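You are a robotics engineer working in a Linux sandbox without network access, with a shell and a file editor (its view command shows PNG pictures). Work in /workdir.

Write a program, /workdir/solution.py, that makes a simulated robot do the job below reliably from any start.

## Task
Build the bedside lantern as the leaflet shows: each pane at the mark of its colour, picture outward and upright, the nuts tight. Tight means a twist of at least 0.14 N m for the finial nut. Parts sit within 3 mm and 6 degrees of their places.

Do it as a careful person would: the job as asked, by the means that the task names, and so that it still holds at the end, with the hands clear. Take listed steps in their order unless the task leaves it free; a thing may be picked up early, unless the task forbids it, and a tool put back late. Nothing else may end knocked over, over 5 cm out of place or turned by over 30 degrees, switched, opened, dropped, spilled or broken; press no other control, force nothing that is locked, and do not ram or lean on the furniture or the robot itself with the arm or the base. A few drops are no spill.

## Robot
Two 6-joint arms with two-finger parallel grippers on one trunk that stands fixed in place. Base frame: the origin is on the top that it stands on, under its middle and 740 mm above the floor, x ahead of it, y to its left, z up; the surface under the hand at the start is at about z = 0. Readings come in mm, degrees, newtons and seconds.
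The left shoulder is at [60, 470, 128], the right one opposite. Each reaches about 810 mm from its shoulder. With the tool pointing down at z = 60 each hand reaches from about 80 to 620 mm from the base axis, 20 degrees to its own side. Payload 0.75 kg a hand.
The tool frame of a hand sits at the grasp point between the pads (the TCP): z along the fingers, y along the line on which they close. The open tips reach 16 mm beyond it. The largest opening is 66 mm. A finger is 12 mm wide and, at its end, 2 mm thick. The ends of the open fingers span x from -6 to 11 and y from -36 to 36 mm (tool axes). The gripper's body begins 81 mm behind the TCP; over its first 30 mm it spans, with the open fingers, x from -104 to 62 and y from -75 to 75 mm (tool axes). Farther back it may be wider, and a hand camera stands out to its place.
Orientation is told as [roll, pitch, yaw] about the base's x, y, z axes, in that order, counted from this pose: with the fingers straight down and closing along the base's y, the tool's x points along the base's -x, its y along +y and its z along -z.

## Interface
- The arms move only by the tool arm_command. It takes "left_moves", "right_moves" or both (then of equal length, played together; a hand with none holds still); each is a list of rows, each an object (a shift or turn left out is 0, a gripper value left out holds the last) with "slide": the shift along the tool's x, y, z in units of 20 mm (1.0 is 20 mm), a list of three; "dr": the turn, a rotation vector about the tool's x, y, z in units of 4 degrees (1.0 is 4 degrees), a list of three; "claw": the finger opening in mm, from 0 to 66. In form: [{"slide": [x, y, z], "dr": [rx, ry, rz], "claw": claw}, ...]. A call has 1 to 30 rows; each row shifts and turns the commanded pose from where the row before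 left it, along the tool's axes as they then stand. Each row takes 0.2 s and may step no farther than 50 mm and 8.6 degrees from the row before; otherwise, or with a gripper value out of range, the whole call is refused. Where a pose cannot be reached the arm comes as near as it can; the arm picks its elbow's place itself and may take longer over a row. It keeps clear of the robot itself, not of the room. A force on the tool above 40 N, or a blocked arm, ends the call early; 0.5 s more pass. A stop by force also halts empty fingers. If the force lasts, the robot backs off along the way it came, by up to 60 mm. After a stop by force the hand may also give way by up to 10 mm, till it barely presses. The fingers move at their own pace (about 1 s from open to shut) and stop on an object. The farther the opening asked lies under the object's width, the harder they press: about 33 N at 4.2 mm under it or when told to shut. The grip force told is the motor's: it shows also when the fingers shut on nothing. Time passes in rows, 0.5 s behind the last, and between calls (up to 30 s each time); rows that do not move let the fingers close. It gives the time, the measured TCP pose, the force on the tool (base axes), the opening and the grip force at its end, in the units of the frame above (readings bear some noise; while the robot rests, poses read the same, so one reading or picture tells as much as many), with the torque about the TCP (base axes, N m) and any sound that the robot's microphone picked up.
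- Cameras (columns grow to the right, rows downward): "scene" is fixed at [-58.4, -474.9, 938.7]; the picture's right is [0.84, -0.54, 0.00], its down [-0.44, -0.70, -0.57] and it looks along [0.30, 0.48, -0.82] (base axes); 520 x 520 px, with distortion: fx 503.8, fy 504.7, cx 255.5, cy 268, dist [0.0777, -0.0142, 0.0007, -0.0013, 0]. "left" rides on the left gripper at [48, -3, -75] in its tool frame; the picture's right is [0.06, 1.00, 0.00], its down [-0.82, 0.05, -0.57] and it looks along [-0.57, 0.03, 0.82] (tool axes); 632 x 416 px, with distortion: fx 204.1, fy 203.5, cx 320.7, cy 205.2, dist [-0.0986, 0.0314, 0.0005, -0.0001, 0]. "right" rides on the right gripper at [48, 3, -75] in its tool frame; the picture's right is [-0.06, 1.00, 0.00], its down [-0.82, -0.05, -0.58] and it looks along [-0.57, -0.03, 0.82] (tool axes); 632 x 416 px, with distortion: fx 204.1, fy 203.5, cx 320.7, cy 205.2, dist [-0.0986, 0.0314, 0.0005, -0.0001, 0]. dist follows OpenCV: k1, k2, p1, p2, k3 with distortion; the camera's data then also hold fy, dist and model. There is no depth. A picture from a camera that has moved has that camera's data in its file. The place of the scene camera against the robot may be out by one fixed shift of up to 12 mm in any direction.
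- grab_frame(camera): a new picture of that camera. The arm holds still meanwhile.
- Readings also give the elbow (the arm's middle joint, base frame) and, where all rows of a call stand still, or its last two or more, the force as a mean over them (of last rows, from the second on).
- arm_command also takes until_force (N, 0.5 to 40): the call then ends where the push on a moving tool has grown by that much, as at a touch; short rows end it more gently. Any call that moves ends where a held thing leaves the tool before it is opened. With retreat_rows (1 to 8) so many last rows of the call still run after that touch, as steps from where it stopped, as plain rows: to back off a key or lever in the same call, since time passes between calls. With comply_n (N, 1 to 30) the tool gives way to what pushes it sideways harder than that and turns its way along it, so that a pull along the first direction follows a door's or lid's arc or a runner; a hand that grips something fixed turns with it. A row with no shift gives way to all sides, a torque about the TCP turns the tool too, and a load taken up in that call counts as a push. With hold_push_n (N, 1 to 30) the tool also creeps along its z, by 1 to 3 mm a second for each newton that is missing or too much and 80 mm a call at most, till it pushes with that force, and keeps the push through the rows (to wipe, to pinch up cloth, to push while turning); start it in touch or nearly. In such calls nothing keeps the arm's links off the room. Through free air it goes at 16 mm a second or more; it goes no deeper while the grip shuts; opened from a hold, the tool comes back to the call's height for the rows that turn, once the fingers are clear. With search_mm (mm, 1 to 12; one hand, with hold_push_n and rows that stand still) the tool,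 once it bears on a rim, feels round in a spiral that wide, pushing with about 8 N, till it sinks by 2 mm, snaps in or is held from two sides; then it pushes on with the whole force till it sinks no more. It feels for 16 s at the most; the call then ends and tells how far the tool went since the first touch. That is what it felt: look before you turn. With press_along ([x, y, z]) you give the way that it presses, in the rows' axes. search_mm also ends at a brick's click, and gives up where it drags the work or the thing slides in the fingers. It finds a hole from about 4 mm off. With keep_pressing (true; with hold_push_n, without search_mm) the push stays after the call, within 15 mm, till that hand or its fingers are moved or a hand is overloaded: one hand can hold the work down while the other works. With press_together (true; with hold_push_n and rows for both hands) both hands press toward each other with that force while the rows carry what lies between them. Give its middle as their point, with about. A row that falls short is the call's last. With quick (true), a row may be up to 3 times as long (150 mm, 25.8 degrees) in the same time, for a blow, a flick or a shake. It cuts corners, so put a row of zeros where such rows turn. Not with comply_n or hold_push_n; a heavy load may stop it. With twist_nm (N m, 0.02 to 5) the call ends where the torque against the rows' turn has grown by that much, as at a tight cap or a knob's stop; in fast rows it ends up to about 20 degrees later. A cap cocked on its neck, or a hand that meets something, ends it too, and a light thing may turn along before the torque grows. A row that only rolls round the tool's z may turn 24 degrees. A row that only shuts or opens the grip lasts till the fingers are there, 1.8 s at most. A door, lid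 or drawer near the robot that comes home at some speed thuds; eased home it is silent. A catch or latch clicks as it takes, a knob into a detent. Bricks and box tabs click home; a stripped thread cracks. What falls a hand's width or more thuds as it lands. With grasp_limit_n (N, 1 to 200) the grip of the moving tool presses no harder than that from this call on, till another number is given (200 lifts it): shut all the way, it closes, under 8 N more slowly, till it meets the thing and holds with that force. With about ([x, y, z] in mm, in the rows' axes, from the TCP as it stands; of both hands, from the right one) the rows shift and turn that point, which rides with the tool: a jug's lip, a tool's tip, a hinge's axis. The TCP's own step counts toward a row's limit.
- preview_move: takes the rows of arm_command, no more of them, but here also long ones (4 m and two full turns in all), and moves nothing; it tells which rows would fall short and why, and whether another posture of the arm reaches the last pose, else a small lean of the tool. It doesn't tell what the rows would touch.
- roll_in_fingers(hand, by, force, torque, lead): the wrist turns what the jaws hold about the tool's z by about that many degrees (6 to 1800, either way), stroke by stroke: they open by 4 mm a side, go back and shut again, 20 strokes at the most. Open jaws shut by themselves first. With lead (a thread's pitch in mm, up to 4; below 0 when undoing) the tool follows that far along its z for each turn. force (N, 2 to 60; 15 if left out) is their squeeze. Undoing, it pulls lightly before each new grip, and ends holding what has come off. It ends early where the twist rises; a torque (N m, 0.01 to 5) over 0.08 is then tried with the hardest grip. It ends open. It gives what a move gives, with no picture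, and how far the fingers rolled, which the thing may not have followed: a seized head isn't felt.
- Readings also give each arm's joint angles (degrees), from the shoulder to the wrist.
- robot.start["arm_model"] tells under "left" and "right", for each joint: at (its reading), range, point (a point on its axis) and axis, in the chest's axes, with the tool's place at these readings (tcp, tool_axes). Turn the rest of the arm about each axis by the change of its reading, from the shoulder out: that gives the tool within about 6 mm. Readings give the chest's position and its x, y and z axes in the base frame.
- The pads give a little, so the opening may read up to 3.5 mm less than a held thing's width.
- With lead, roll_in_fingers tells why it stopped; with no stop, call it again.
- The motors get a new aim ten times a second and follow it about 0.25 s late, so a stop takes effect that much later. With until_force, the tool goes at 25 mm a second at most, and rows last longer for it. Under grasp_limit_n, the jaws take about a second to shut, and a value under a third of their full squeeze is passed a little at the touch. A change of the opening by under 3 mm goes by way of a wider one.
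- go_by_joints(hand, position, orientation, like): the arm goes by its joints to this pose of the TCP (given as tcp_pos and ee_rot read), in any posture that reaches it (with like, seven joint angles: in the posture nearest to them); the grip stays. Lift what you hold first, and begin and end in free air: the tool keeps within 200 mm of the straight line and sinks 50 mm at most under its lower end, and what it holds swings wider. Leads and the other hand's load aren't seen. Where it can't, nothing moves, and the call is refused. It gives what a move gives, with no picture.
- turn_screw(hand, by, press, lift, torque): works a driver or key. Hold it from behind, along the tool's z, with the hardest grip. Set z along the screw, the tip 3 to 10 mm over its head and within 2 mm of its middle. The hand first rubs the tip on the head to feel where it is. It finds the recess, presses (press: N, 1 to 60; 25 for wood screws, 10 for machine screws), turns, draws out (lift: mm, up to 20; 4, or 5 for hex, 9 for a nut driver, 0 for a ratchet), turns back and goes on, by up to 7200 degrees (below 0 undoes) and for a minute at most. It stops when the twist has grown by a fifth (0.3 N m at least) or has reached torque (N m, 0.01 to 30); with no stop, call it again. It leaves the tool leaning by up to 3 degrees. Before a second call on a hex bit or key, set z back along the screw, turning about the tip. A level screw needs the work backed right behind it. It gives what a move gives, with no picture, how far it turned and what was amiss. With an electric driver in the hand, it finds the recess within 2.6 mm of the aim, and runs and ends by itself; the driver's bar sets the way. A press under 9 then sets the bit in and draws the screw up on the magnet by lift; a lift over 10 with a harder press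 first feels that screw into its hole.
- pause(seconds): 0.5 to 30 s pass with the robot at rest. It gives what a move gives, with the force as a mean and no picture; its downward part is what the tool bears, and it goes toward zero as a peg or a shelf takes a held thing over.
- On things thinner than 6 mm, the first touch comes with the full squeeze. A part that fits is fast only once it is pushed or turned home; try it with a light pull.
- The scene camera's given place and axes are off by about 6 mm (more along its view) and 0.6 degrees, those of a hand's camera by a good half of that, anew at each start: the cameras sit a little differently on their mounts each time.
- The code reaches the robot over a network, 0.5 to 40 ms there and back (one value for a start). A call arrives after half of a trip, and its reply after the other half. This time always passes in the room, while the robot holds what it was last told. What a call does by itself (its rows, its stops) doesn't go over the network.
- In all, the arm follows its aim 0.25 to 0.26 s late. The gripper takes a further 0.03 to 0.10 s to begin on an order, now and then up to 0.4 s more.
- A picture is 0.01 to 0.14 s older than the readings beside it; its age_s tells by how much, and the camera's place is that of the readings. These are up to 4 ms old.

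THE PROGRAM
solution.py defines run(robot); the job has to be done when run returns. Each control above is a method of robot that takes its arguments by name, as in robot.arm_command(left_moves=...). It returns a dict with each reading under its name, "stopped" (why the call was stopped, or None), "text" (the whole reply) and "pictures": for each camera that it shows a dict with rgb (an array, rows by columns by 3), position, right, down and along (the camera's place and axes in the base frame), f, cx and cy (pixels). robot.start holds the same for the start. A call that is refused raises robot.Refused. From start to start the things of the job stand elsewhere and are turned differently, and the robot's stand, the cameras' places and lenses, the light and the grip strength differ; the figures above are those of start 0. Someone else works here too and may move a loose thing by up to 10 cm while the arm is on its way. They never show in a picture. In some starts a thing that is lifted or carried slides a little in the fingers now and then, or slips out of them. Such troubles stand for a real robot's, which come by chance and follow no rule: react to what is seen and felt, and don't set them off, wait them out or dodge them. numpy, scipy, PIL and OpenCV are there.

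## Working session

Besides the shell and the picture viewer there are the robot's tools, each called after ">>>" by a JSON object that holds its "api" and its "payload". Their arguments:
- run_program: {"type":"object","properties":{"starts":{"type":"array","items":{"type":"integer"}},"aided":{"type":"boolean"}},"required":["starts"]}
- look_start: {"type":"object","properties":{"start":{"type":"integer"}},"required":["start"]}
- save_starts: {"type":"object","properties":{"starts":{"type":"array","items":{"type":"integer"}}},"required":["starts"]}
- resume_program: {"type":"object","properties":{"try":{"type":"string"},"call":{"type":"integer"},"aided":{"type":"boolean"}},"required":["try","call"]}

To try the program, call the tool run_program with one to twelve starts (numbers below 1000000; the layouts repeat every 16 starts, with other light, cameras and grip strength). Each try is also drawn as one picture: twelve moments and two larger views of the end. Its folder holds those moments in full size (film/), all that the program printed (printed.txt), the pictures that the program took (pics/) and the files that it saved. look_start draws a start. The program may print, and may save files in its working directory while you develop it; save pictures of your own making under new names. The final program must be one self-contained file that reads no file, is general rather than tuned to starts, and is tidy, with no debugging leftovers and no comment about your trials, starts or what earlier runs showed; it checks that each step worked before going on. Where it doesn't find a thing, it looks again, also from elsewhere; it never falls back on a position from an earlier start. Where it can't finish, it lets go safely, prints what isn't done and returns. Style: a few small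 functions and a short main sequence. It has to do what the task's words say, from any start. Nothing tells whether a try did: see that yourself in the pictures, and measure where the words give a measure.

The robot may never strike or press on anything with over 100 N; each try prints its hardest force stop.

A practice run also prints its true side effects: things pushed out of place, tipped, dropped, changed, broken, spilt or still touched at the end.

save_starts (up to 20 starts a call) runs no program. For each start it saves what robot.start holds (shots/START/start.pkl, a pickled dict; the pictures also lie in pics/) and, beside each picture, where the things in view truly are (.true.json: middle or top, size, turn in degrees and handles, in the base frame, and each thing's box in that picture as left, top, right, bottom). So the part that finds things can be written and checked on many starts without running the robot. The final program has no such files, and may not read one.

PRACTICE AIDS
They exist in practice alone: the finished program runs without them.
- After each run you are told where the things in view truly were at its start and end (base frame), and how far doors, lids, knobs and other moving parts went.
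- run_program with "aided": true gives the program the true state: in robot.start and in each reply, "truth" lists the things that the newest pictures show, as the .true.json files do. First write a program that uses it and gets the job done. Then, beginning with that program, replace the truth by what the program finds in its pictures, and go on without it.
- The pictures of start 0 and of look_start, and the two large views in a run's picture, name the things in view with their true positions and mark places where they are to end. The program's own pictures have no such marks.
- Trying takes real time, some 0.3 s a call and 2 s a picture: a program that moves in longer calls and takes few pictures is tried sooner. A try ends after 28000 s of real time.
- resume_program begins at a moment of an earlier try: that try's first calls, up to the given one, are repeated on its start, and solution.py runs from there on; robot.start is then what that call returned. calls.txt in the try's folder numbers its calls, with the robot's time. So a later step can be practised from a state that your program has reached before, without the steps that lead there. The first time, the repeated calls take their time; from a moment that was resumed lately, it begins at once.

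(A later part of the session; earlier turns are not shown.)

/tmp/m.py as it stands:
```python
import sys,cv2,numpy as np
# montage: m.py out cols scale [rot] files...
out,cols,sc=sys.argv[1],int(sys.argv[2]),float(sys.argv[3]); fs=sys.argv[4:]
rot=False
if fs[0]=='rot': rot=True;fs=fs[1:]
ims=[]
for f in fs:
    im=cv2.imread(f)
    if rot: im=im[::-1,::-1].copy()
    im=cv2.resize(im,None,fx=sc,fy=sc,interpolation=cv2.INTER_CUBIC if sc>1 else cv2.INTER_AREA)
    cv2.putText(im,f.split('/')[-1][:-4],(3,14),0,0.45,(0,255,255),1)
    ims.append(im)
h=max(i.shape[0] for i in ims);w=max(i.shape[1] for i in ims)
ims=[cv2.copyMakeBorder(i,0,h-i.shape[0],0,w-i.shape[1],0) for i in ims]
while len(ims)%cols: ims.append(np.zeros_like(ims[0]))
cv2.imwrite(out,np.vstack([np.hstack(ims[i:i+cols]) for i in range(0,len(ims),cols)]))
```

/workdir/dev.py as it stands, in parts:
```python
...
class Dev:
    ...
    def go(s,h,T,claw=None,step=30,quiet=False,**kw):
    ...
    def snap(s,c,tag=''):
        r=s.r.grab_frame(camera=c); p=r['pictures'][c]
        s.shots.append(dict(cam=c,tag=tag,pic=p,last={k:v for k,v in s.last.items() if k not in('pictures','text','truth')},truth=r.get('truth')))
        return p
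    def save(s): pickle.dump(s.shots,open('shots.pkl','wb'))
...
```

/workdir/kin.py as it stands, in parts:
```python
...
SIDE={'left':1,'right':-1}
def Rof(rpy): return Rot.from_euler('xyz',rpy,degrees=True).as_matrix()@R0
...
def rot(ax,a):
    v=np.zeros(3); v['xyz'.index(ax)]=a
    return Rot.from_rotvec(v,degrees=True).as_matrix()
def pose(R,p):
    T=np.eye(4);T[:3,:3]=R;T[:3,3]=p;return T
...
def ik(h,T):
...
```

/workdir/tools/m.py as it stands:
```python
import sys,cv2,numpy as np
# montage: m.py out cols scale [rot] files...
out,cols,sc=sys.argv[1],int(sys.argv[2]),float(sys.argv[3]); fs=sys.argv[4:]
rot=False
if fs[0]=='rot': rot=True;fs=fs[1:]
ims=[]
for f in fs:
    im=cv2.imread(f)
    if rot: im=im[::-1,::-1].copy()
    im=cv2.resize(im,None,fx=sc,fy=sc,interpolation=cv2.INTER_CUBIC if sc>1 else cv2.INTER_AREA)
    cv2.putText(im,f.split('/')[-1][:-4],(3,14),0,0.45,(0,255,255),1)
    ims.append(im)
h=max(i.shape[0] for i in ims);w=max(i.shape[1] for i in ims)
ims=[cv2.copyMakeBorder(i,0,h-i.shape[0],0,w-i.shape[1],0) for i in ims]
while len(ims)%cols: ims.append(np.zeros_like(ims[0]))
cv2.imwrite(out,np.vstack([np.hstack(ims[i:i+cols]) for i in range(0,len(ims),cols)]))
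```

```bash
cd /workdir; d=$(ls -d runs/* | tail -1); ls $d $d/pics | head -50; cat $d/printed.txt | head -56
```

```text
runs/004_start0:
calls.txt
film
film.png
pics
printed.txt
shots.pkl
solution.py

runs/004_start0/pics:
000_left.json
000_left.png
000_right.json
000_right.png
000_scene.json
000_scene.png
061_left.json
061_left.png
064_left.json
064_left.png
066_left.json
066_left.png
068_left.json
068_left.png
070_left.json
070_left.png
073_left.json
073_left.png
075_left.json
075_left.png
078_left.json
078_left.png
080_left.json
080_left.png
082_left.json
082_left.png
085_left.json
085_left.png
/workdir/runs/004_start0 2
GO right [ 320. -150.  200.] err [ 0.4  1.7 -4.2] [-0.5  0.5 -0.1] F [5.5, 6.9, 2.6] q [51.0, 11.2, 0.0, 81.7, 0.1, 87.8, 51.0] d 494 None 1.1 []
GO right [ 320. -150.  200.] err [ 0.3  1.2 -4.3] [-0.4  0.3 -0.1] F [5.8, 8.0, 2.5] q [51.0, 11.0, 0.0, 82.0, 0.0, 87.6, 51.0] d 494 None 1.9 []
GO right [ 320. -150.  200.] err [ 0.1  0.9 -4.4] [-0.4  0.3 -0.1] F [6.6, 7.2, 2.3] q [51.0, 11.0, 0.0, 82.0, 0.0, 87.6, 51.0] d 494 None 2.6 []
0 1 [ 321. -150.  200.] [320.0, -149.1, 195.6] [-0.4, 0.3, 0.0] [3.0, 2.9, -1.1] 3.4
0 1 [ 322. -150.  200.] [320.1, -149.2, 195.8] [-0.4, 0.3, 0.1] [-0.7, -0.5, -2.6] 4.1
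0 1 [ 323. -150.  200.] [320.8, -149.5, 196.0] [-0.4, 0.3, 0.1] [-2.3, -1.9, -2.7] 4.8
0 1 [ 324. -150.  200.] [320.9, -149.4, 196.2] [-0.4, 0.3, 0.1] [-1.8, -1.9, -3.2] 5.6
0 1 [ 325. -150.  200.] [321.0, -149.4, 196.4] [-0.3, 0.3, 0.1] [-2.0, -3.2, -2.4] 6.3
0 1 [ 326. -150.  200.] [321.5, -149.8, 196.6] [-0.3, 0.2, 0.2] [-1.7, -1.3, -1.6] 7.1
0 1 [ 327. -150.  200.] [322.3, -150.3, 196.5] [-0.3, 0.2, 0.1] [-2.0, -1.5, -2.5] 7.8
0 1 [ 328. -150.  200.] [324.2, -150.6, 197.7] [-0.1, 0.1, 0.1] [-4.1, -4.8, -4.1] 8.6
0 -1 [ 327. -150.  200.] [324.3, -150.6, 197.8] [-0.1, 0.1, 0.1] [-3.2, -2.5, -3.2] 9.3
0 -1 [ 326. -150.  200.] [324.3, -150.5, 197.9] [-0.1, 0.1, 0.1] [-0.3, 0.0, -0.5] 10.0
0 -1 [ 325. -150.  200.] [324.3, -150.5, 198.0] [-0.1, 0.1, 0.1] [-0.1, -0.6, -2.6] 10.8
0 -1 [ 324. -150.  200.] [324.3, -150.5, 198.0] [-0.1, 0.1, 0.1] [-0.1, -0.2, -0.9] 11.5
0 -1 [ 323. -150.  200.] [324.2, -150.4, 198.1] [-0.1, 0.1, 0.0] [0.8, -0.5, -0.8] 12.2
0 -1 [ 322. -150.  200.] [323.0, -149.5, 198.1] [-0.1, 0.0, 0.1] [1.9, 3.2, 0.6] 13.0
0 -1 [ 321. -150.  200.] [322.3, -149.2, 197.8] [-0.1, 0.1, 0.1] [5.8, 4.7, 2.7] 13.7
0 -1 [ 320. -150.  200.] [321.4, -148.5, 197.9] [-0.2, 0.1, 0.1] [4.9, 5.4, 1.0] 14.5
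1 1 [ 320. -149.  200.] [321.3, -148.5, 197.9] [-0.2, 0.1, 0.1] [4.9, 5.4, 1.2] 15.2
1 1 [ 320. -148.  200.] [321.2, -148.6, 197.9] [-0.2, 0.1, 0.1] [3.3, 3.3, 1.2] 15.9
1 1 [ 320. -147.  200.] [320.4, -148.0, 198.1] [-0.2, 0.1, 0.0] [0.1, 0.6, 0.8] 16.7
1 1 [ 320. -146.  200.] [320.4, -148.0, 198.2] [-0.2, 0.1, 0.0] [-2.0, -2.3, -2.9] 17.4
1 1 [ 320. -145.  200.] [320.4, -147.7, 198.4] [-0.1, 0.0, 0.0] [-2.4, -5.2, -3.7] 18.2
1 1 [ 320. -144.  200.] [319.9, -146.3, 200.1] [0.0, -0.1, 0.0] [-4.6, -6.6, -3.4] 18.9
1 1 [ 320. -143.  200.] [320.0, -145.6, 200.1] [0.1, -0.1, 0.0] [-4.5, -6.2, -4.2] 19.6
1 1 [ 320. -142.  200.] [319.9, -145.4, 200.2] [0.1, -0.1, 0.0] [-3.6, -5.2, -3.0] 20.4
1 -1 [ 320. -143.  200.] [320.0, -145.3, 200.3] [0.1, -0.1, 0.0] [-2.4, -3.0, -1.8] 21.1
1 -1 [ 320. -144.  200.] [320.0, -145.3, 200.4] [0.1, -0.1, 0.0] [-2.8, -2.5, -2.3] 21.9
1 -1 [ 320. -145.  200.] [320.0, -145.3, 200.4] [0.1, -0.1, 0.0] [2.9, 1.9, 1.3] 22.6
1 -1 [ 320. -146.  200.] [320.0, -145.3, 200.3] [0.1, -0.1, 0.0] [2.1, 2.4, 1.3] 23.4
1 -1 [ 320. -147.  200.] [319.8, -145.5, 200.0] [0.0, -0.1, 0.0] [4.6, 5.4, 2.6] 24.1
1 -1 [ 320. -148.  200.] [319.6, -146.5, 199.0] [-0.1, 0.0, 0.1] [5.1, 6.1, 2.7] 24.8
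1 -1 [ 320. -149.  200.] [319.7, -146.9, 198.5] [-0.2, 0.0, 0.1] [5.0, 5.7, 3.0] 25.6
1 -1 [ 320. -150.  200.] [319.2, -147.7, 196.5] [-0.3, 0.2, 0.1] [5.4, 6.5, 2.4] 26.3
2 1 [ 320. -150.  201.] [319.6, -148.2, 196.5] [-0.3, 0.2, 0.1] [4.4, 4.7, 2.3] 27.1
2 1 [ 320. -150.  202.] [319.5, -148.8, 196.7] [-0.5, 0.3, 0.1] [2.3, 2.3, -2.0] 27.8
2 1 [ 320. -150.  203.] [319.5, -149.0, 196.8] [-0.5, 0.3, 0.1] [1.4, 2.8, -1.8] 28.5
2 1 [ 320. -150.  204.] [318.7, -150.0, 197.0] [-0.8, 0.5, 0.1] [-0.4, -0.1, -3.7] 29.3
2 1 [ 320. -150.  205.] [318.8, -150.0, 197.3] [-0.8, 0.5, 0.1] [-0.1, -0.3, -3.2] 30.0
2 1 [ 320. -150.  206.] [319.1, -149.8, 199.5] [-0.7, 0.5, 0.1] [-1.5, -0.7, -4.0] 30.8
2 1 [ 320. -150.  207.] [319.2, -149.7, 201.0] [-0.6, 0.4, 0.1] [-2.0, -2.2, -4.8] 31.5
2 1 [ 320. -150.  208.] [318.9, -150.0, 201.8] [-0.7, 0.5, 0.1] [-1.2, -1.2, -3.6] 32.2
2 -1 [ 320. -150.  207.] [319.0, -149.9, 202.1] [-0.7, 0.5, 0.1] [-1.3, -1.6, -3.9] 33.0
2 -1 [ 320. -150.  206.] [319.2, -149.6, 202.3] [-0.6, 0.4, 0.1] [2.8, 2.6, -0.1] 33.7
2 -1 [ 320. -150.  205.] [320.0, -148.8, 202.1] [-0.4, 0.2, 0.1] [3.7, 4.0, 1.6] 34.5
2 -1 [ 320. -150.  204.] [319.9, -148.8, 202.2] [-0.3, 0.2, 0.1] [4.1, 3.5, 1.5] 35.2
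2 -1 [ 320. -150.  203.] [320.0, -148.5, 201.2] [-0.2, 0.1, 0.1] [4.3, 5.9, 2.1] 35.9
2 -1 [ 320. -150.  202.] [320.0, -148.7, 199.7] [-0.3, 0.1, 0.1] [5.0, 6.1, 2.5] 36.7
2 -1 [ 320. -150.  201.] [320.0, -148.8, 199.2] [-0.3, 0.1, 0.1] [4.4, 7.4, 2.8] 37.4
2 -1 [ 320. -150.  200.] [320.0, -148.6, 198.7] [-0.2, 0.0, 0.1] [3.5, 5.0, 2.3] 38.1
GO right [ 300. -300.  220.] err [ 0.5  2.3 -1.8] [ 0.5 -0.1 -0.1] F [5.1, 3.8, 2.3] q [35.3, -12.2, 0.0, 105.3, 0.4, 86.6, 35.4] d 414 None 39.9 []
GO left [250. 190. 190.] err [-1.1 -0.1  1.3] [-0.1  0.  -0.1] F [1.6, -2.2, 3.4] q [56.0, -3.7, 0.0, 101.4, 0.1, 82.2, 55.8] d 428 None 41.2 []
GO left [262. 192. 150.] err [-1.1 -0.7  2.6] [-0.4 -0.6  0.1] F [0.7, -0.8, 3.7] q [49.9, 2.5, 0.0, 102.1, 7.5, 81.3, 48.3] d 426 None 42.2 []
GO left [290. 220. 170.] err [ 0.5 -0.9 -2.6] [0.1 0.7 0.1] F [4.6, -5.8, 1.2] q [51.7, -6.0, 0.0, 109.1, -7.7, 71.4, 53.9] d 397 None 43.4 []
```

```bash
cd /workdir; python3 tools/m.py /tmp/a.png 2 1.25 rot runs/004_start0/pics/{061,064,066,068}_left.png;  python3 tools/m.py /tmp/b.png 2 1.25 rot runs/004_start0/pics/{078,080,082,085}_left.png
```

```text
(no output)
```

View /tmp/a.png

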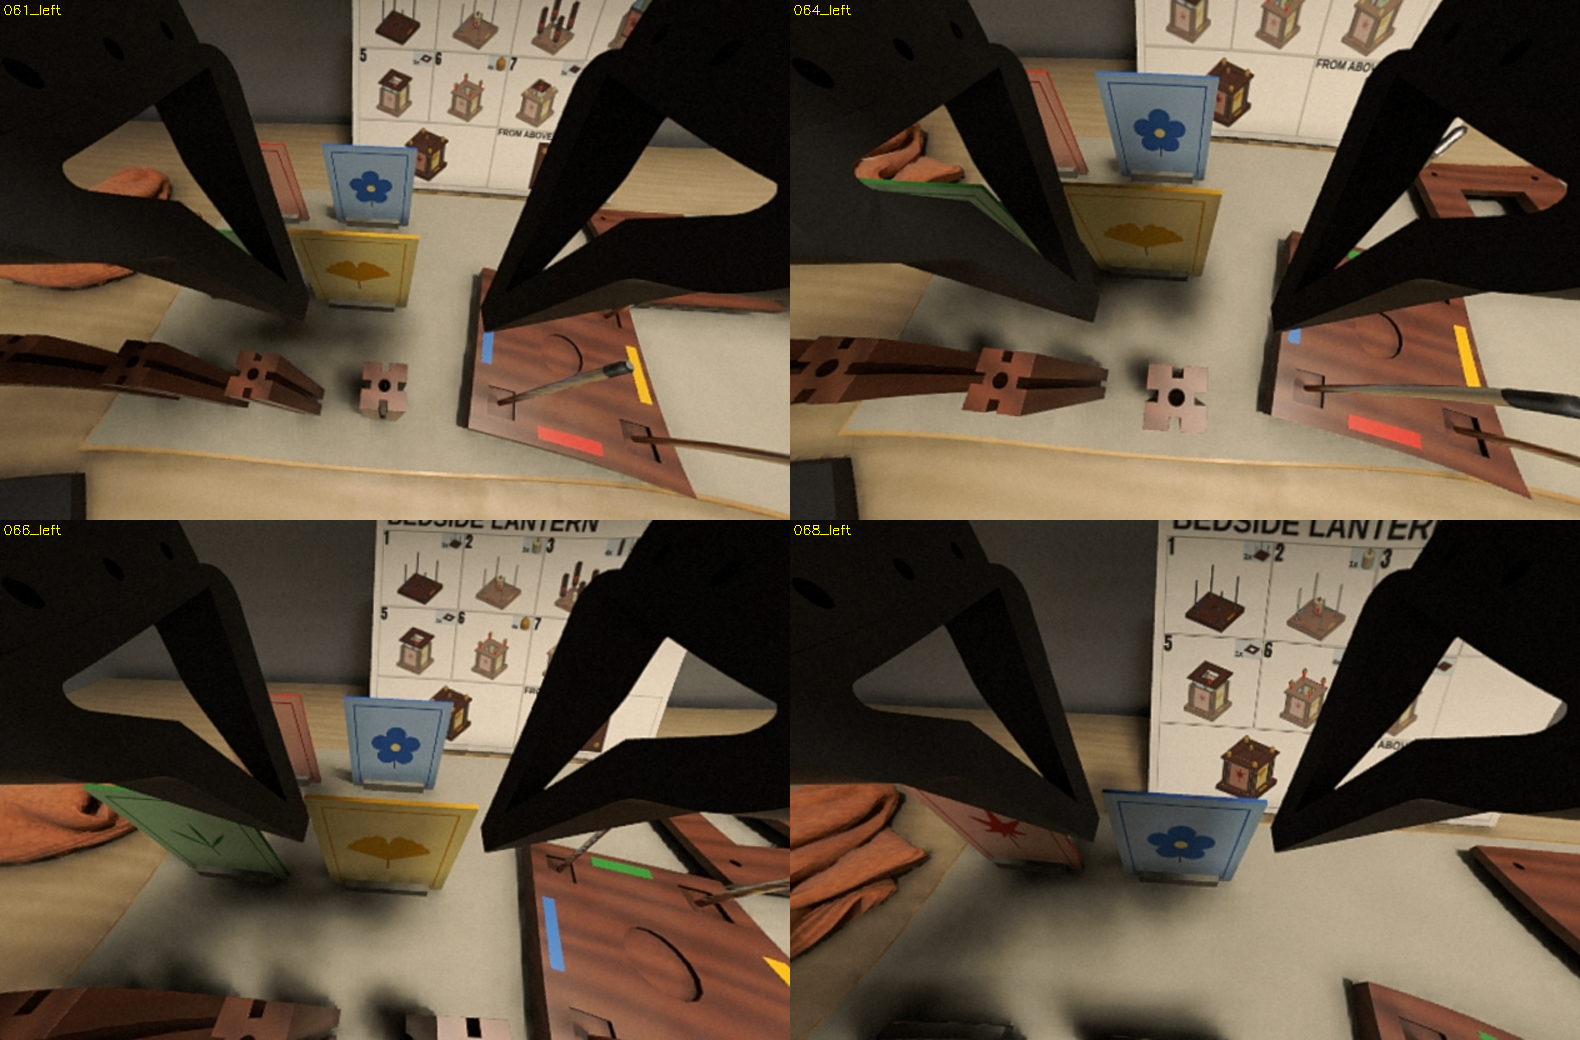

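View /tmp/b.png

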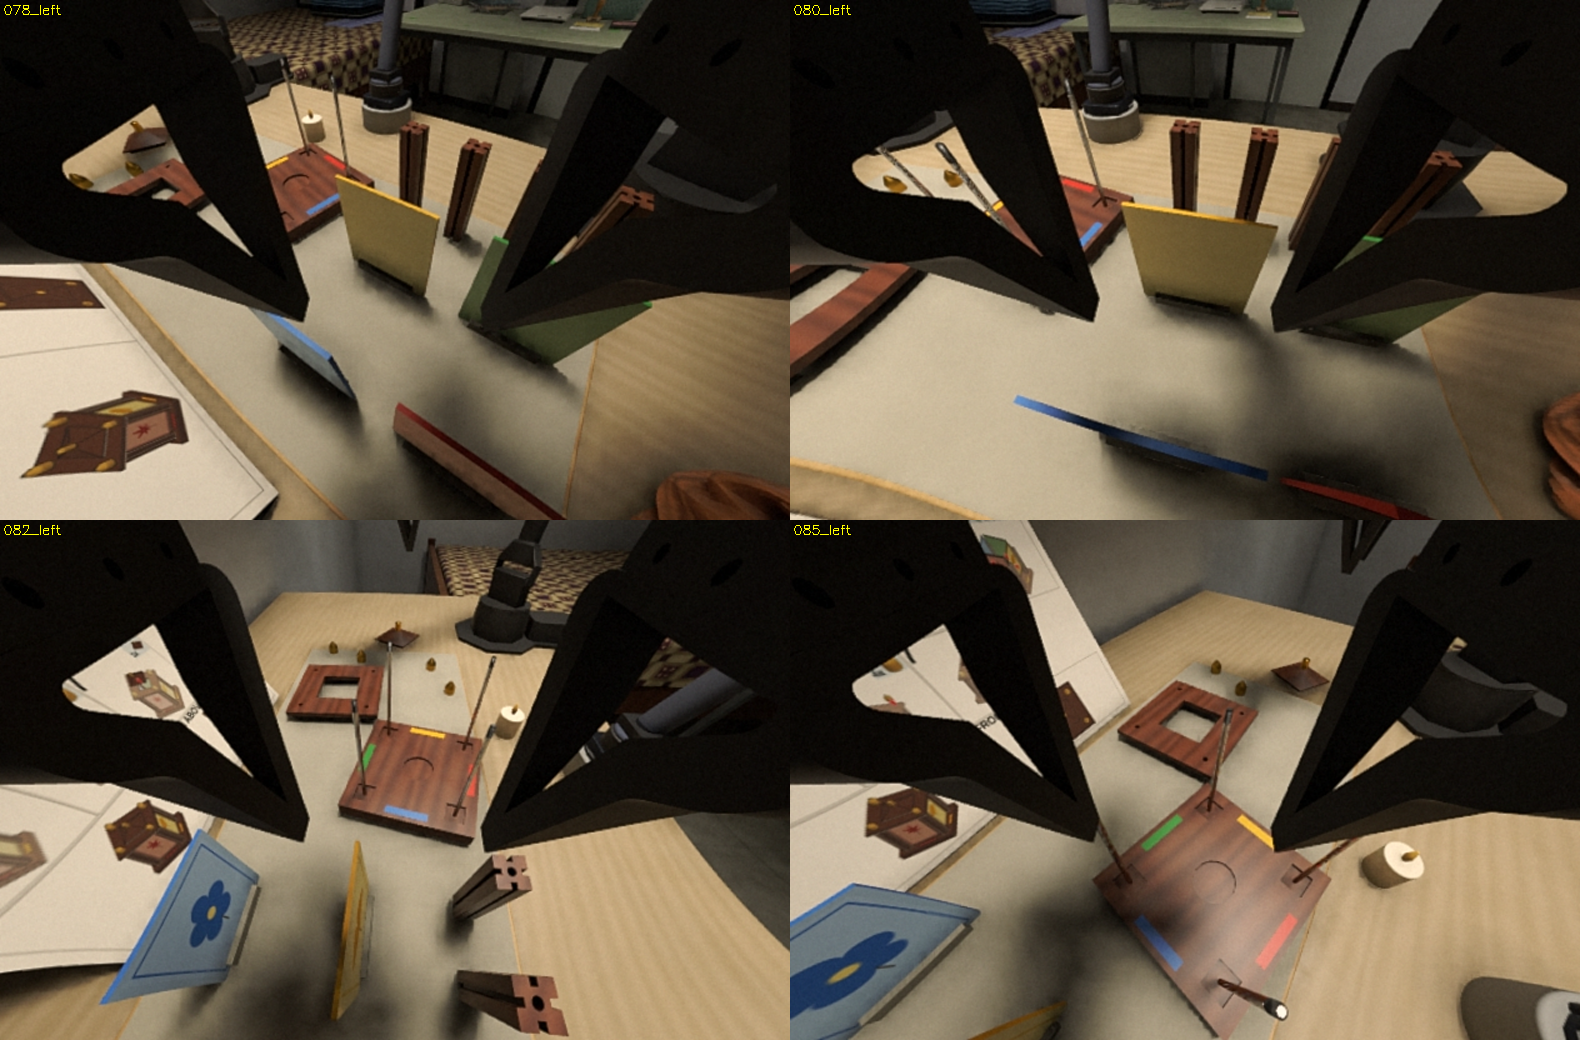

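```bash
cd /workdir; cat > solution.py <<'E'
import sys,os; sys.path.insert(0,'/workdir')
from dev import *
def run(robot):
    D=Dev(robot); tr=robot.start['truth']
    if isinstance(tr,dict): tr=tr['things']
    get=lambda n:[np.array(t['centre']) for t in tr if t['name']==n]
    def view(h,tg,dist,elev,az=0,tag='',claw=None,tilt=0):
        # tool yaw az, pitch so that the camera looks down at elev
        R=rot('z',az)@Rof([0,elev-55,0]); c=np.array(tg)+dist*(rot('z',az)@[-np.cos(np.radians(elev+tilt)),0,np.sin(np.radians(elev+tilt))])
        T=pose(R,c-R@[48,0,-75]); 
        if ik(h,T)[1]>600: print('skip',tag); return
        U=D.cmd[h].copy(); 
        if np.linalg.norm(U[:2,3]-T[:2,3])>70:
            U[2,3]=215; D.go(h,U,quiet=True); U=T.copy(); U[2,3]=215 if ik(h,pose(R,[*T[:2,3],215]))[1]<600 else max(T[2,3],120); D.go(h,U,quiet=True)
        D.go(h,T,claw=claw); D.snap(h,tag)
    b=get('lantern base')[0]
    if b[1]>100:
        h='right'
        for n in get('finial nut'):
            if n[2]<10:
                for az in (0,60,110,160): view(h,n,130,50,az,'nut')
        n=get('finial nut')[1]; view(h,n,130,45,30,'nut')
        f=get('top frame')[0]
        view(h,f,170,70,40,'frame'); view(h,f,190,35,90,'frame',tilt=10)
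        h='left'; r=get('lantern roof')[0]; view(h,r,150,50,-90,'roof')
    else:
        h='right'; D.go('left',pose(Rof([0,0,0]),[300,300,260]))
        r=get('lantern roof')[0]; view(h,r,150,50,0,'roof'); view(h,r,170,25,0,'roof',tilt=15)
        c=get('battery candle')[0]; view(h,c,150,50,70,'candle'); view(h,c,150,50,130,'candle')
        D.go(h,pose(Rof([0,0,0]),[250,-200,230]))
        for az in (0,45,90): view(h,[b[0],b[1],25],250,70,az,'base')
        D.go(h,pose(Rof([0,-30,60]),[250,-200,230]))
        for cl in (66,40,20,0):
            D.go(h,D.cmd[h],claw=cl); D.go(h,D.cmd[h]); print(D.last['right_finger_gap']); D.snap(h,'claw')
    D.save()
E
```

```text
(no output)
```

>>> {"api": "run_program", "payload": {"starts": [1,2], "aided": true}}

```text
start 1: the program ran to its end; ended at 17 s after 12 calls; force stops 0; side effects: none; picture: runs/005_start1/film.png
truly, at the start (base frame, mm): lantern base middle [325.0, 200.0, 86.0], turned -90.0 degrees; battery candle middle [315.0, -246.0, 29.0], turned 33.0 degrees; corner post middle [225.0, 340.0, 69.0], turned -90.0 degrees; corner post middle [225.0, 406.0, 69.0], turned -90.0 degrees; corner post middle [225.0, 472.0, 69.0], turned -90.0 degrees; corner post middle [225.0, 538.0, 69.0], turned -90.0 degrees; lantern pane middle [443.0, 505.0, 67.0], turned -90.0 degrees; lantern pane middle [323.0, 370.0, 67.0], turned -90.0 degrees; lantern pane middle [323.0, 505.0, 67.0], turned -90.0 degrees; lantern pane middle [443.0, 370.0, 67.0], turned -90.0 degrees; top frame middle [410.0, -5.0, 25.0], turned -90.0 degrees; lantern roof middle [103.0, 168.0, 22.0], turned -52.0 degrees; finial nut middle [301.0, 30.0, 21.0], turned 74.0 degrees; finial nut middle [353.0, -135.0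, 21.0], turned 90.0 degrees; finial nut middle [408.0, -117.0, 21.0], turned 10.0 degrees; finial nut middle [542.0, -50.0, 8.0], turned -76.0 degrees
truly, at the end (base frame, mm): lantern base middle [325.0, 200.0, 86.0], turned -90.0 degrees; battery candle middle [315.0, -246.0, 29.0], turned 33.0 degrees; corner post middle [225.0, 340.0, 69.0], turned -90.0 degrees; corner post middle [225.0, 406.0, 69.0], turned -90.0 degrees; corner post middle [225.0, 472.0, 69.0], turned -90.0 degrees; corner post middle [225.0, 538.0, 69.0], turned -90.0 degrees; lantern pane middle [443.0, 505.0, 67.0], turned -90.0 degrees; lantern pane middle [323.0, 370.0, 67.0], turned -90.0 degrees; lantern pane middle [323.0, 505.0, 67.0], turned -90.0 degrees; lantern pane middle [443.0, 370.0, 67.0], turned -90.0 degrees; top frame middle [410.0, -5.0, 25.0], turned -90.0 degrees; lantern roof middle [103.0, 168.0, 22.0], turned -52.0 degrees; finial nut middle [301.0, 30.0, 21.0], turned 74.0 degrees; finial nut middle [353.0, -135.0, 21.0], turned 90.0 degrees; finial nut middle [408.0, -117.0, 21.0], turned 10.0 degrees; finial nut middle [542.0, -50.0, 8.0], turned -76.0 degrees
skip nut
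skip nut
skip nut
skip nut
GO right [ 325.6 -150.8   47.4] err [ 1.  -0.3  2.5] [-0.4 -0.6  0.3] F [-0.4, 1.3, 2.4] q [52.2, 13.7, 0.0, 108.3, -5.8, 48.8, 25.3] d 400 None 5.2 []
skip frame
GO right [410.  -68.6 105.3] err [ 1.9 -0.7  1.7] [-0.5 -0.5 -0.1] F [0.2, 0.5, 3.6] q [43.6, 27.7, 0.0, 75.8, 15.3, 63.3, -51.8] d 511 None 10.8 []
GO left [103.  210.1  66.4] err [ 2.4 -0.3  3.2] [-0.2 -0.7 -0.1] F [-0.5, -0.8, 2.9] q [79.9, -12.1, 0.0, 135.5, 0.3, 51.4, -10.5] d 282 None 16.8 []

start 2: the program ran to its end; ended at 36 s after 35 calls; force stops 0; side effects: none; picture: runs/005_start2/film.png
truly, at the start (base frame, mm): lantern base middle [261.0, 15.0, 86.0], turned -180.0 degrees; battery candle middle [130.0, -212.0, 19.0], turned -87.0 degrees; corner post middle [225.0, 190.0, 69.0], turned -90.0 degrees; corner post middle [225.0, 256.0, 69.0], turned -90.0 degrees; corner post middle [225.0, 322.0, 69.0], turned -90.0 degrees; corner post middle [225.0, 388.0, 69.0], turned -90.0 degrees; lantern pane middle [443.0, 355.0, 67.0], turned -90.0 degrees; lantern pane middle [325.0, 220.0, 67.0], turned -90.0 degrees; lantern pane middle [323.0, 355.0, 67.0], turned -90.0 degrees; lantern pane middle [443.0, 220.0, 67.0], turned -90.0 degrees; top frame middle [410.0, -155.0, 25.0], turned -90.0 degrees; lantern roof middle [399.0, -357.0, 28.0], turned -93.0 degrees; finial nut middle [229.0, -255.0, 21.0], turned -77.0 degrees; finial nut middle [297.0, -249.0, 21.0], turned -168.0 degrees; finial nut middle [411.0, -285.0, 21.0], turned 90.0 degrees; finial nut middle [469.0, -285.0, 21.0], turned 90.0 degrees
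truly, at the end (base frame, mm): lantern base middle [261.0, 15.0, 86.0], turned -180.0 degrees; battery candle middle [130.0, -212.0, 19.0], turned -87.0 degrees; corner post middle [225.0, 190.0, 69.0], turned -90.0 degrees; corner post middle [225.0, 256.0, 69.0], turned -90.0 degrees; corner post middle [225.0, 322.0, 69.0], turned -90.0 degrees; corner post middle [225.0, 388.0, 69.0], turned -90.0 degrees; lantern pane middle [443.0, 355.0, 67.0], turned -90.0 degrees; lantern pane middle [325.0, 220.0, 67.0], turned -90.0 degrees; lantern pane middle [323.0, 355.0, 67.0], turned -90.0 degrees; lantern pane middle [443.0, 220.0, 67.0], turned -90.0 degrees; top frame middle [410.0, -155.0, 25.0], turned -90.0 degrees; lantern roof middle [399.0, -357.0, 28.0], turned -93.0 degrees; finial nut middle [229.0, -255.0, 21.0], turned -77.0 degrees; finial nut middle [297.0, -249.0, 21.0], turned -168.0 degrees; finial nut middle [411.0, -285.0, 21.0], turned 90.0 degrees; finial nut middle [469.0, -285.0, 21.0], turned 90.0 degrees
0.3, -0.3, 2.2] q [22.0, -3.0, 0.0, 124.2, -1.6, 53.7, 23.3] d 334 None 5.9 []
GO right [ 347.8 -357.    96.3] err [-0.   1.4 -0.4] [ 0.6  0.6 -0.7] F [4.2, 3.3, -0.1] q [31.0, -17.1, 0.0, 139.9, -26.4, 34.2, 50.6] d 261 None 7.2 []
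GO right [ 115.6 -251.5   63.4] err [-0.   2.   4.6] [ 0.8 -0.5  0.2] F [0.0, 0.4, 3.6] q [76.5, -19.5, 0.0, 142.7, -1.0, 51.0, 6.9] d 248 None 13.0 []
GO right [ 157.  -244.2   63.4] err [-1.1 -0.6  0.3] [ 0.3 -0.5 -0.1] F [-2.2, -4.1, -1.3] q [63.5, -13.3, 0.0, 138.0, 5.3, 52.9, -69.7] d 274 None 15.3 []
GO right [ 250. -200.  230.] err [-2.5 -1.6  0. ] [ 0.6 -0.2  0. ] F [-2.8, -4.1, -2.9] q [54.9, -6.5, 0.0, 97.1, 0.2, 88.9, 54.9] d 447 None 19.7 []
GO right [202.4  15.  175.1] err [  0.5   1.8 -10.3] [-1.4  0.1 -0. ] F [5.7, 14.0, 3.0] q [68.4, 37.6, 0.0, 47.0, 13.8, 102.0, 70.7] d 575 None 23.4 []
GO right [219.6 -26.4 175.1] err [ 2.   2.  -9.8] [-1.   0.1 -0.4] F [5.8, 14.1, 2.5] q [67.7, 36.3, 0.0, 49.3, 5.9, 109.2, 24.4] d 571 None 25.4 []
GO right [261.  -43.6 175.1] err [-0.6  2.1 -5.2] [-0.9  0.1 -0.1] F [3.8, 10.1, 2.5] q [67.4, 36.1, 0.0, 48.9, -6.3, 109.8, -23.9] d 571 None 27.4 []
GO right [ 250. -200.  230.] err [-0.6  1.   0.7] [-0.3 -0.1  0.2] F [3.4, 1.7, 2.0] q [53.2, -24.0, 0.0, 118.2, 3.8, 56.2, -8.3] d 359 None 29.5 []
GO right [ 250. -200.  230.] err [-1.1  0.8  0. ] [-0.3 -0.1  0.1] F [3.0, 4.2, 3.1] q [53.1, -24.1, 0.0, 118.5, 3.9, 56.0, -8.3] d 359 None 30.2 []
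GO right [ 250. -200.  230.] err [-1.2  0.7 -0.1] [-0.3 -0.1  0.1] F [3.2, 4.3, 2.0] q [53.1, -24.1, 0.0, 118.5, 3.9, 56.0, -8.3] d 359 None 31.0 []
66.1
GO right [ 250. -200.  230.] err [-1.1  0.   0. ] [0.  0.1 0. ] F [2.2, 4.6, 1.7] q [52.7, -24.2, 0.0, 118.6, 4.6, 55.9, -8.9] d 359 None 32.1 []
GO right [ 250. -200.  230.] err [-1.1 -0.1 -0.1] [0.1 0.2 0.1] F [3.0, 4.1, 2.3] q [52.7, -24.2, 0.0, 118.6, 4.6, 55.9, -8.9] d 359 None 32.8 []
40.0
GO right [ 250. -200.  230.] err [-0.9 -0.4 -0.2] [ 0.   0.1 -0.4] F [2.5, 2.9, -0.9] q [52.9, -24.2, 0.0, 118.7, 4.1, 55.9, -8.1] d 359 None 33.8 []
GO right [ 250. -200.  230.] err [-1.  -0.4 -0.2] [ 0.   0.1 -0.4] F [1.7, 0.3, -0.5] q [52.9, -24.2, 0.0, 118.7, 4.1, 55.9, -8.1] d 359 None 34.5 []
19.9
GO right [ 250. -200.  230.] err [-0.8 -0.2 -0.1] [ 0.1 -0.1 -0.4] F [3.7, 3.9, 1.7] q [52.9, -24.3, 0.0, 118.7, 4.1, 55.8, -8.1] d 359 None 35.6 []
GO right [ 250. -200.  230.] err [-0.9 -0.2 -0.1] [ 0.1 -0.1 -0.4] F [3.5, 3.9, 3.0] q [52.9, -24.3, 0.0, 118.8, 4.1, 55.8, -8.1] d 359 None 36.3 []
0.0
```

```bash
cd /workdir; for d in $(ls -d runs/* | tail -2); do stat -c '%y %n' $d/solution.py $d/film.png $d/shots.pkl; ls $d/pics/*png | xargs -n1 basename | tr '\n' ' '; done
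```

```text
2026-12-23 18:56:46.776503821 +0000 runs/005_start1/solution.py
1970-01-01 00:00:00.000000000 +0000 runs/005_start1/film.png
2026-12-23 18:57:09.469512073 +0000 runs/005_start1/shots.pkl
000_left.png 000_right.png 000_scene.png 005_right.png 010_right.png 015_left.png 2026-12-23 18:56:49.540659038 +0000 runs/005_start2/solution.py
1970-01-01 00:00:00.000000000 +0000 runs/005_start2/film.png
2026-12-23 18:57:40.727436588 +0000 runs/005_start2/shots.pkl
000_left.png 000_right.png 000_scene.png 006_right.png 008_right.png 013_right.png 015_right.png 021_right.png 024_right.png 026_right.png 031_right.png 034_right.png 037_right.png 041_right.png 
```

```bash
cd /workdir; python3 tools/m.py /tmp/a.png 2 1.25 rot runs/005_start1/pics/{005,010}_right.png runs/005_start1/pics/015_left.png runs/005_start2/pics/008_right.png;  python3 tools/m.py /tmp/b.png 2 1.25 rot runs/005_start2/pics/{013,015,024,041}_right.png
```

```text
(no output)
```

View /tmp/a.png

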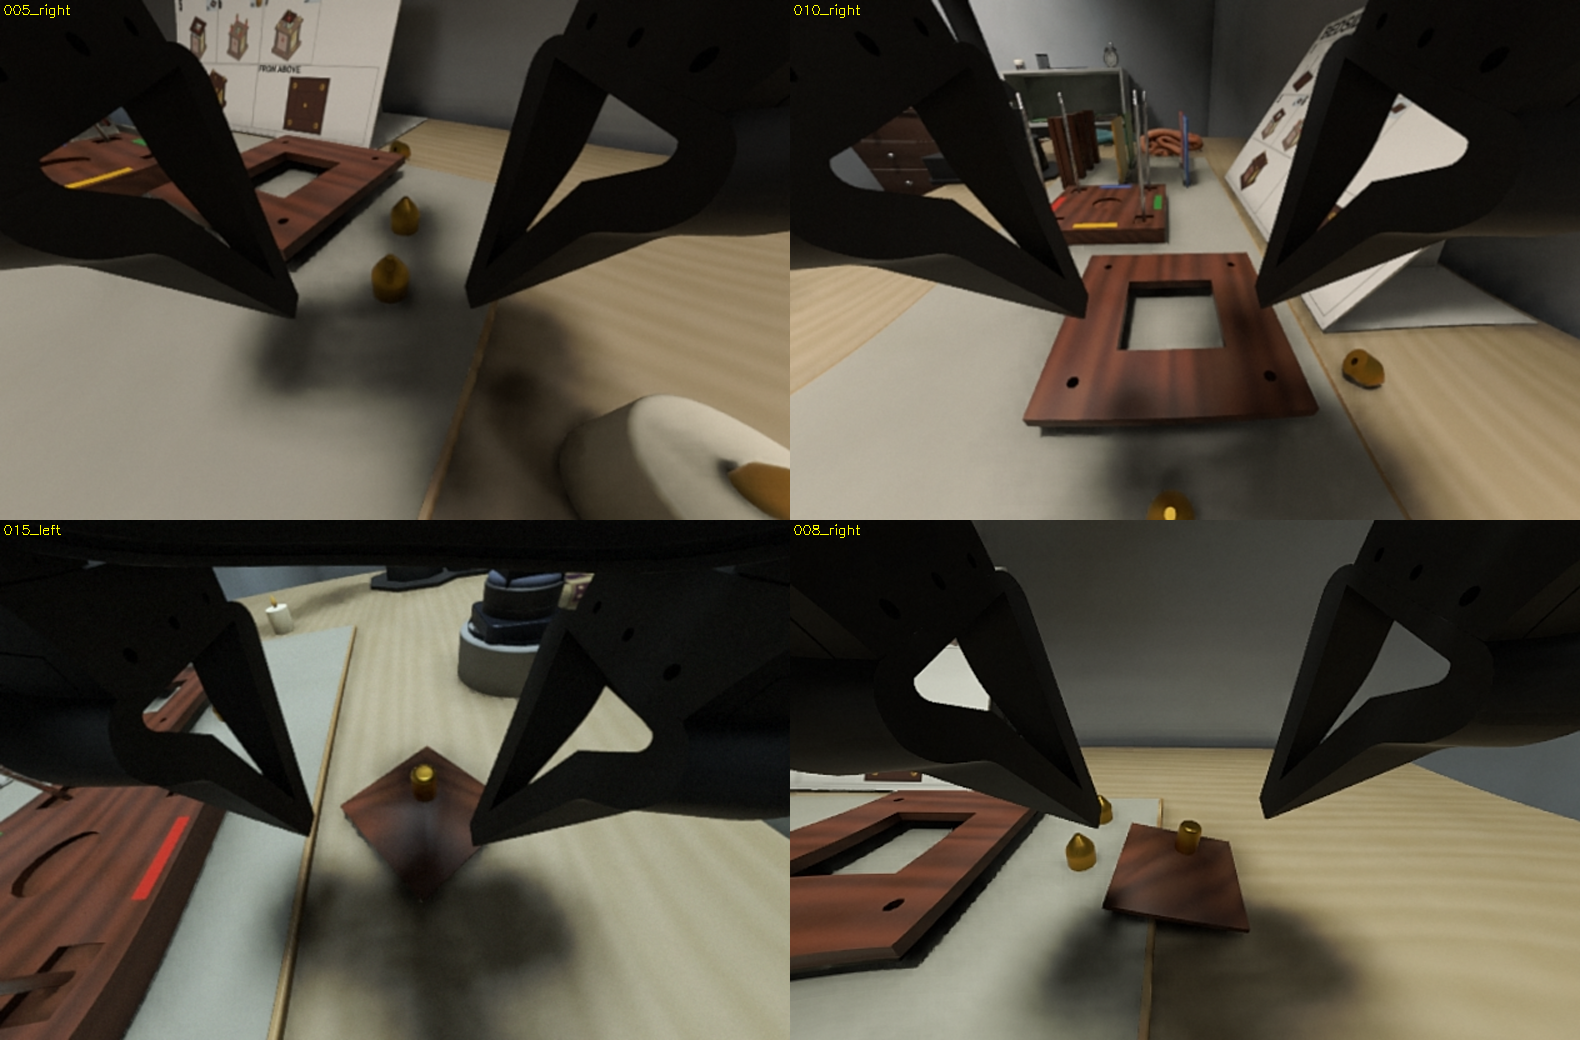

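View /tmp/b.png

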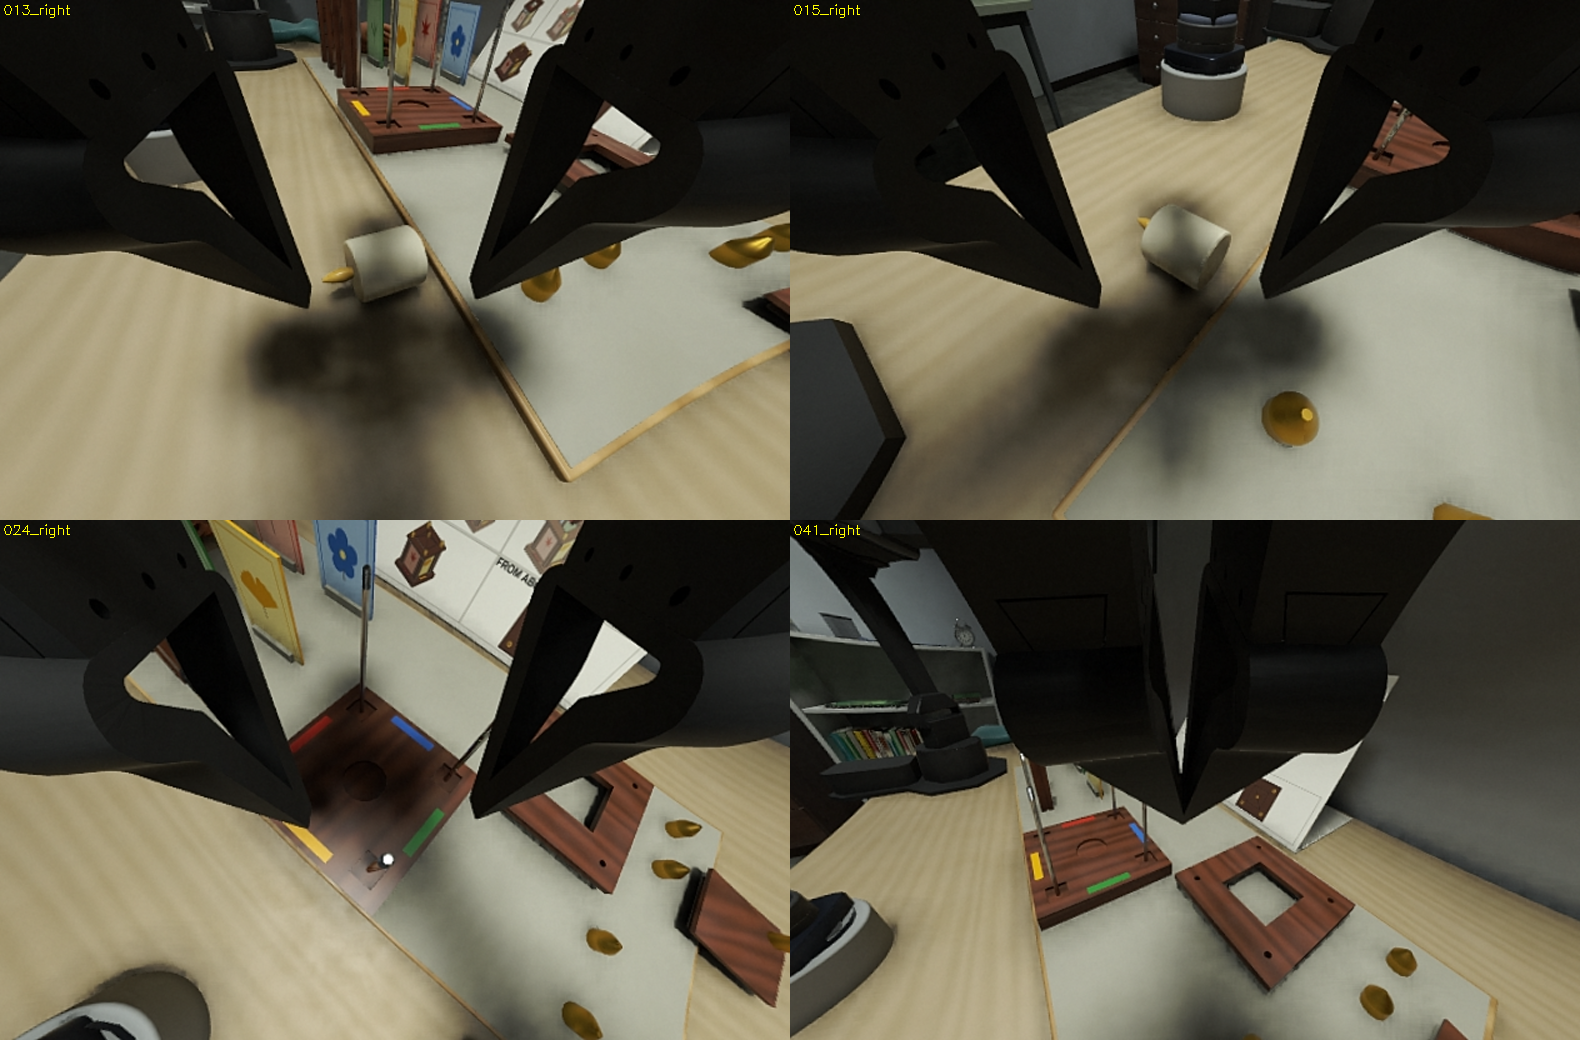

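```bash
cd /workdir; python3 -c "
from kin import *
import pickle,cv2
ims=[]
for i in range(16):
  s=pickle.load(open(f'shots/{i}/start.pkl','rb'))
  o=[]
  for h in SIDE:
    T=pose(Rof(s[h+'_ee_rot']),s[h+'_tcp_pos']);p=s['pictures'][h]
    R=T[:3,:3].T; o+=[(R@(p['position']-T[:3,3])).round(1),(R@p['along']).round(2),(R@p['right']).round(2),p['f'],p['cx'],p['cy']]
    ims.append(cv2.resize(p['rgb'][::-1,::-1,::-1],None,fx=.4,fy=.4,interpolation=cv2.INTER_AREA))
  print(i,*o, p['dist'])
ims+=[ims[0]*0]*4
cv2.imwrite('/tmp/a.png',np.vstack([np.hstack(ims[i:i+6]) for i in range(0,36,6)]))
"
```

```text
0 [ 47.8  -2.8 -74.2] [-0.57  0.04  0.82] [0.06 1.   0.  ] 204.1 320.7 205.2 [ 48.    3.1 -74.2] [-0.57 -0.03  0.82] [-0.06  1.    0.  ] 204.1 320.7 205.2 [-0.0986  0.0314  0.0005 -0.0001  0.    ]
1 [ 48.3  -2.7 -73.8] [-0.58  0.03  0.82] [0.06 1.   0.  ] 204.1 320.7 205.2 [ 48.    2.8 -74. ] [-0.58 -0.04  0.82] [-0.06  1.    0.  ] 204.1 320.7 205.2 [-0.0986  0.0314  0.0005 -0.0001  0.    ]
2 [ 47.8  -2.6 -74.3] [-0.57  0.03  0.82] [0.06 1.   0.  ] 204.1 320.7 205.2 [ 48.    2.8 -74.3] [-0.57 -0.03  0.82] [-0.06  1.   -0.  ] 204.1 320.7 205.2 [-0.0986  0.0314  0.0005 -0.0001  0.    ]
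3 [ 47.6  -2.8 -74.1] [-0.57  0.04  0.82] [ 0.06  1.   -0.  ] 204.1 320.7 205.2 [ 48.1   2.9 -74.1] [-0.57 -0.03  0.82] [-0.06  1.   -0.  ] 204.1 320.7 205.2 [-0.0986  0.0314  0.0005 -0.0001  0.    ]
4 [ 48.3  -3.1 -74.3] [-0.57  0.04  0.82] [0.06 1.   0.  ] 204.1 320.7 205.2 [ 48.    2.6 -74.2] [-0.57 -0.03  0.82] [-0.06  1.    0.  ] 204.1 320.7 205.2 [-0.0986  0.0314  0.0005 -0.0001  0.    ]
5 [ 47.9  -3.2 -74.3] [-0.57  0.03  0.82] [ 0.06  1.   -0.  ] 204.1 320.7 205.2 [ 48.2   2.9 -73.1] [-0.57 -0.03  0.82] [-0.06  1.   -0.  ] 204.1 320.7 205.2 [-0.0986  0.0314  0.0005 -0.0001  0.    ]
6 [ 47.8  -3.  -74.2] [-0.58  0.03  0.82] [0.06 1.   0.  ] 204.1 320.7 205.2 [ 47.7   2.9 -74.3] [-0.57 -0.03  0.82] [-0.06  1.   -0.  ] 204.1 320.7 205.2 [-0.0986  0.0314  0.0005 -0.0001  0.    ]
7 [ 48.   -2.7 -74.1] [-0.57  0.03  0.82] [0.06 1.   0.  ] 204.1 320.7 205.2 [ 48.1   2.7 -74.4] [-0.57 -0.03  0.82] [-0.06  1.    0.  ] 204.1 320.7 205.2 [-0.0986  0.0314  0.0005 -0.0001  0.    ]
8 [ 48.1  -2.8 -74.4] [-0.57  0.03  0.82] [0.06 1.   0.  ] 204.1 320.7 205.2 [ 47.6   3.1 -74.4] [-0.57 -0.04  0.82] [-0.06  1.    0.  ] 204.1 320.7 205.2 [-0.0986  0.0314  0.0005 -0.0001  0.    ]
9 [ 48.2  -2.7 -74.2] [-0.58  0.03  0.82] [0.06 1.   0.  ] 204.1 320.7 205.2 [ 48.    2.5 -74. ] [-0.57 -0.04  0.82] [-0.06  1.    0.  ] 204.1 320.7 205.2 [-0.0986  0.0314  0.0005 -0.0001  0.    ]
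10 [ 48.2  -3.2 -74. ] [-0.57  0.03  0.82] [0.06 1.   0.  ] 204.1 320.7 205.2 [ 48.1   2.8 -74.3] [-0.57 -0.03  0.82] [-0.06  1.   -0.  ] 204.1 320.7 205.2 [-0.0986  0.0314  0.0005 -0.0001  0.    ]
11 [ 46.4  -2.4 -72.1] [-0.57  0.04  0.82] [ 0.06  1.   -0.  ] 204.1 320.7 205.2 [ 48.1   2.9 -74.6] [-0.57 -0.03  0.82] [-0.06  1.   -0.  ] 204.1 320.7 205.2 [-0.0986  0.0314  0.0005 -0.0001  0.    ]
12 [ 48.1  -2.9 -74. ] [-0.57  0.03  0.82] [ 0.06  1.   -0.  ] 204.1 320.7 205.2 [ 48.2   3.  -74.1] [-0.57 -0.03  0.82] [-0.06  1.    0.  ] 204.1 320.7 205.2 [-0.0986  0.0314  0.0005 -0.0001  0.    ]
13 [ 48.4  -3.  -74.1] [-0.58  0.04  0.82] [ 0.06  1.   -0.  ] 204.1 320.7 205.2 [ 48.    3.1 -74.2] [-0.57 -0.03  0.82] [-0.06  1.   -0.  ] 204.1 320.7 205.2 [-0.0986  0.0314  0.0005 -0.0001  0.    ]
14 [ 48.1  -2.7 -74.1] [-0.57  0.04  0.82] [ 0.06  1.   -0.  ] 204.1 320.7 205.2 [ 47.9   3.  -74.2] [-0.57 -0.03  0.82] [-0.06  1.   -0.  ] 204.1 320.7 205.2 [-0.0986  0.0314  0.0005 -0.0001  0.    ]
15 [ 48.4  -2.8 -74. ] [-0.58  0.04  0.82] [ 0.06  1.   -0.  ] 204.1 320.7 205.2 [ 47.6   2.9 -74.1] [-0.58 -0.03  0.82] [-0.06  1.   -0.  ] 204.1 320.7 205.2 [-0.0986  0.0314  0.0005 -0.0001  0.    ]
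```

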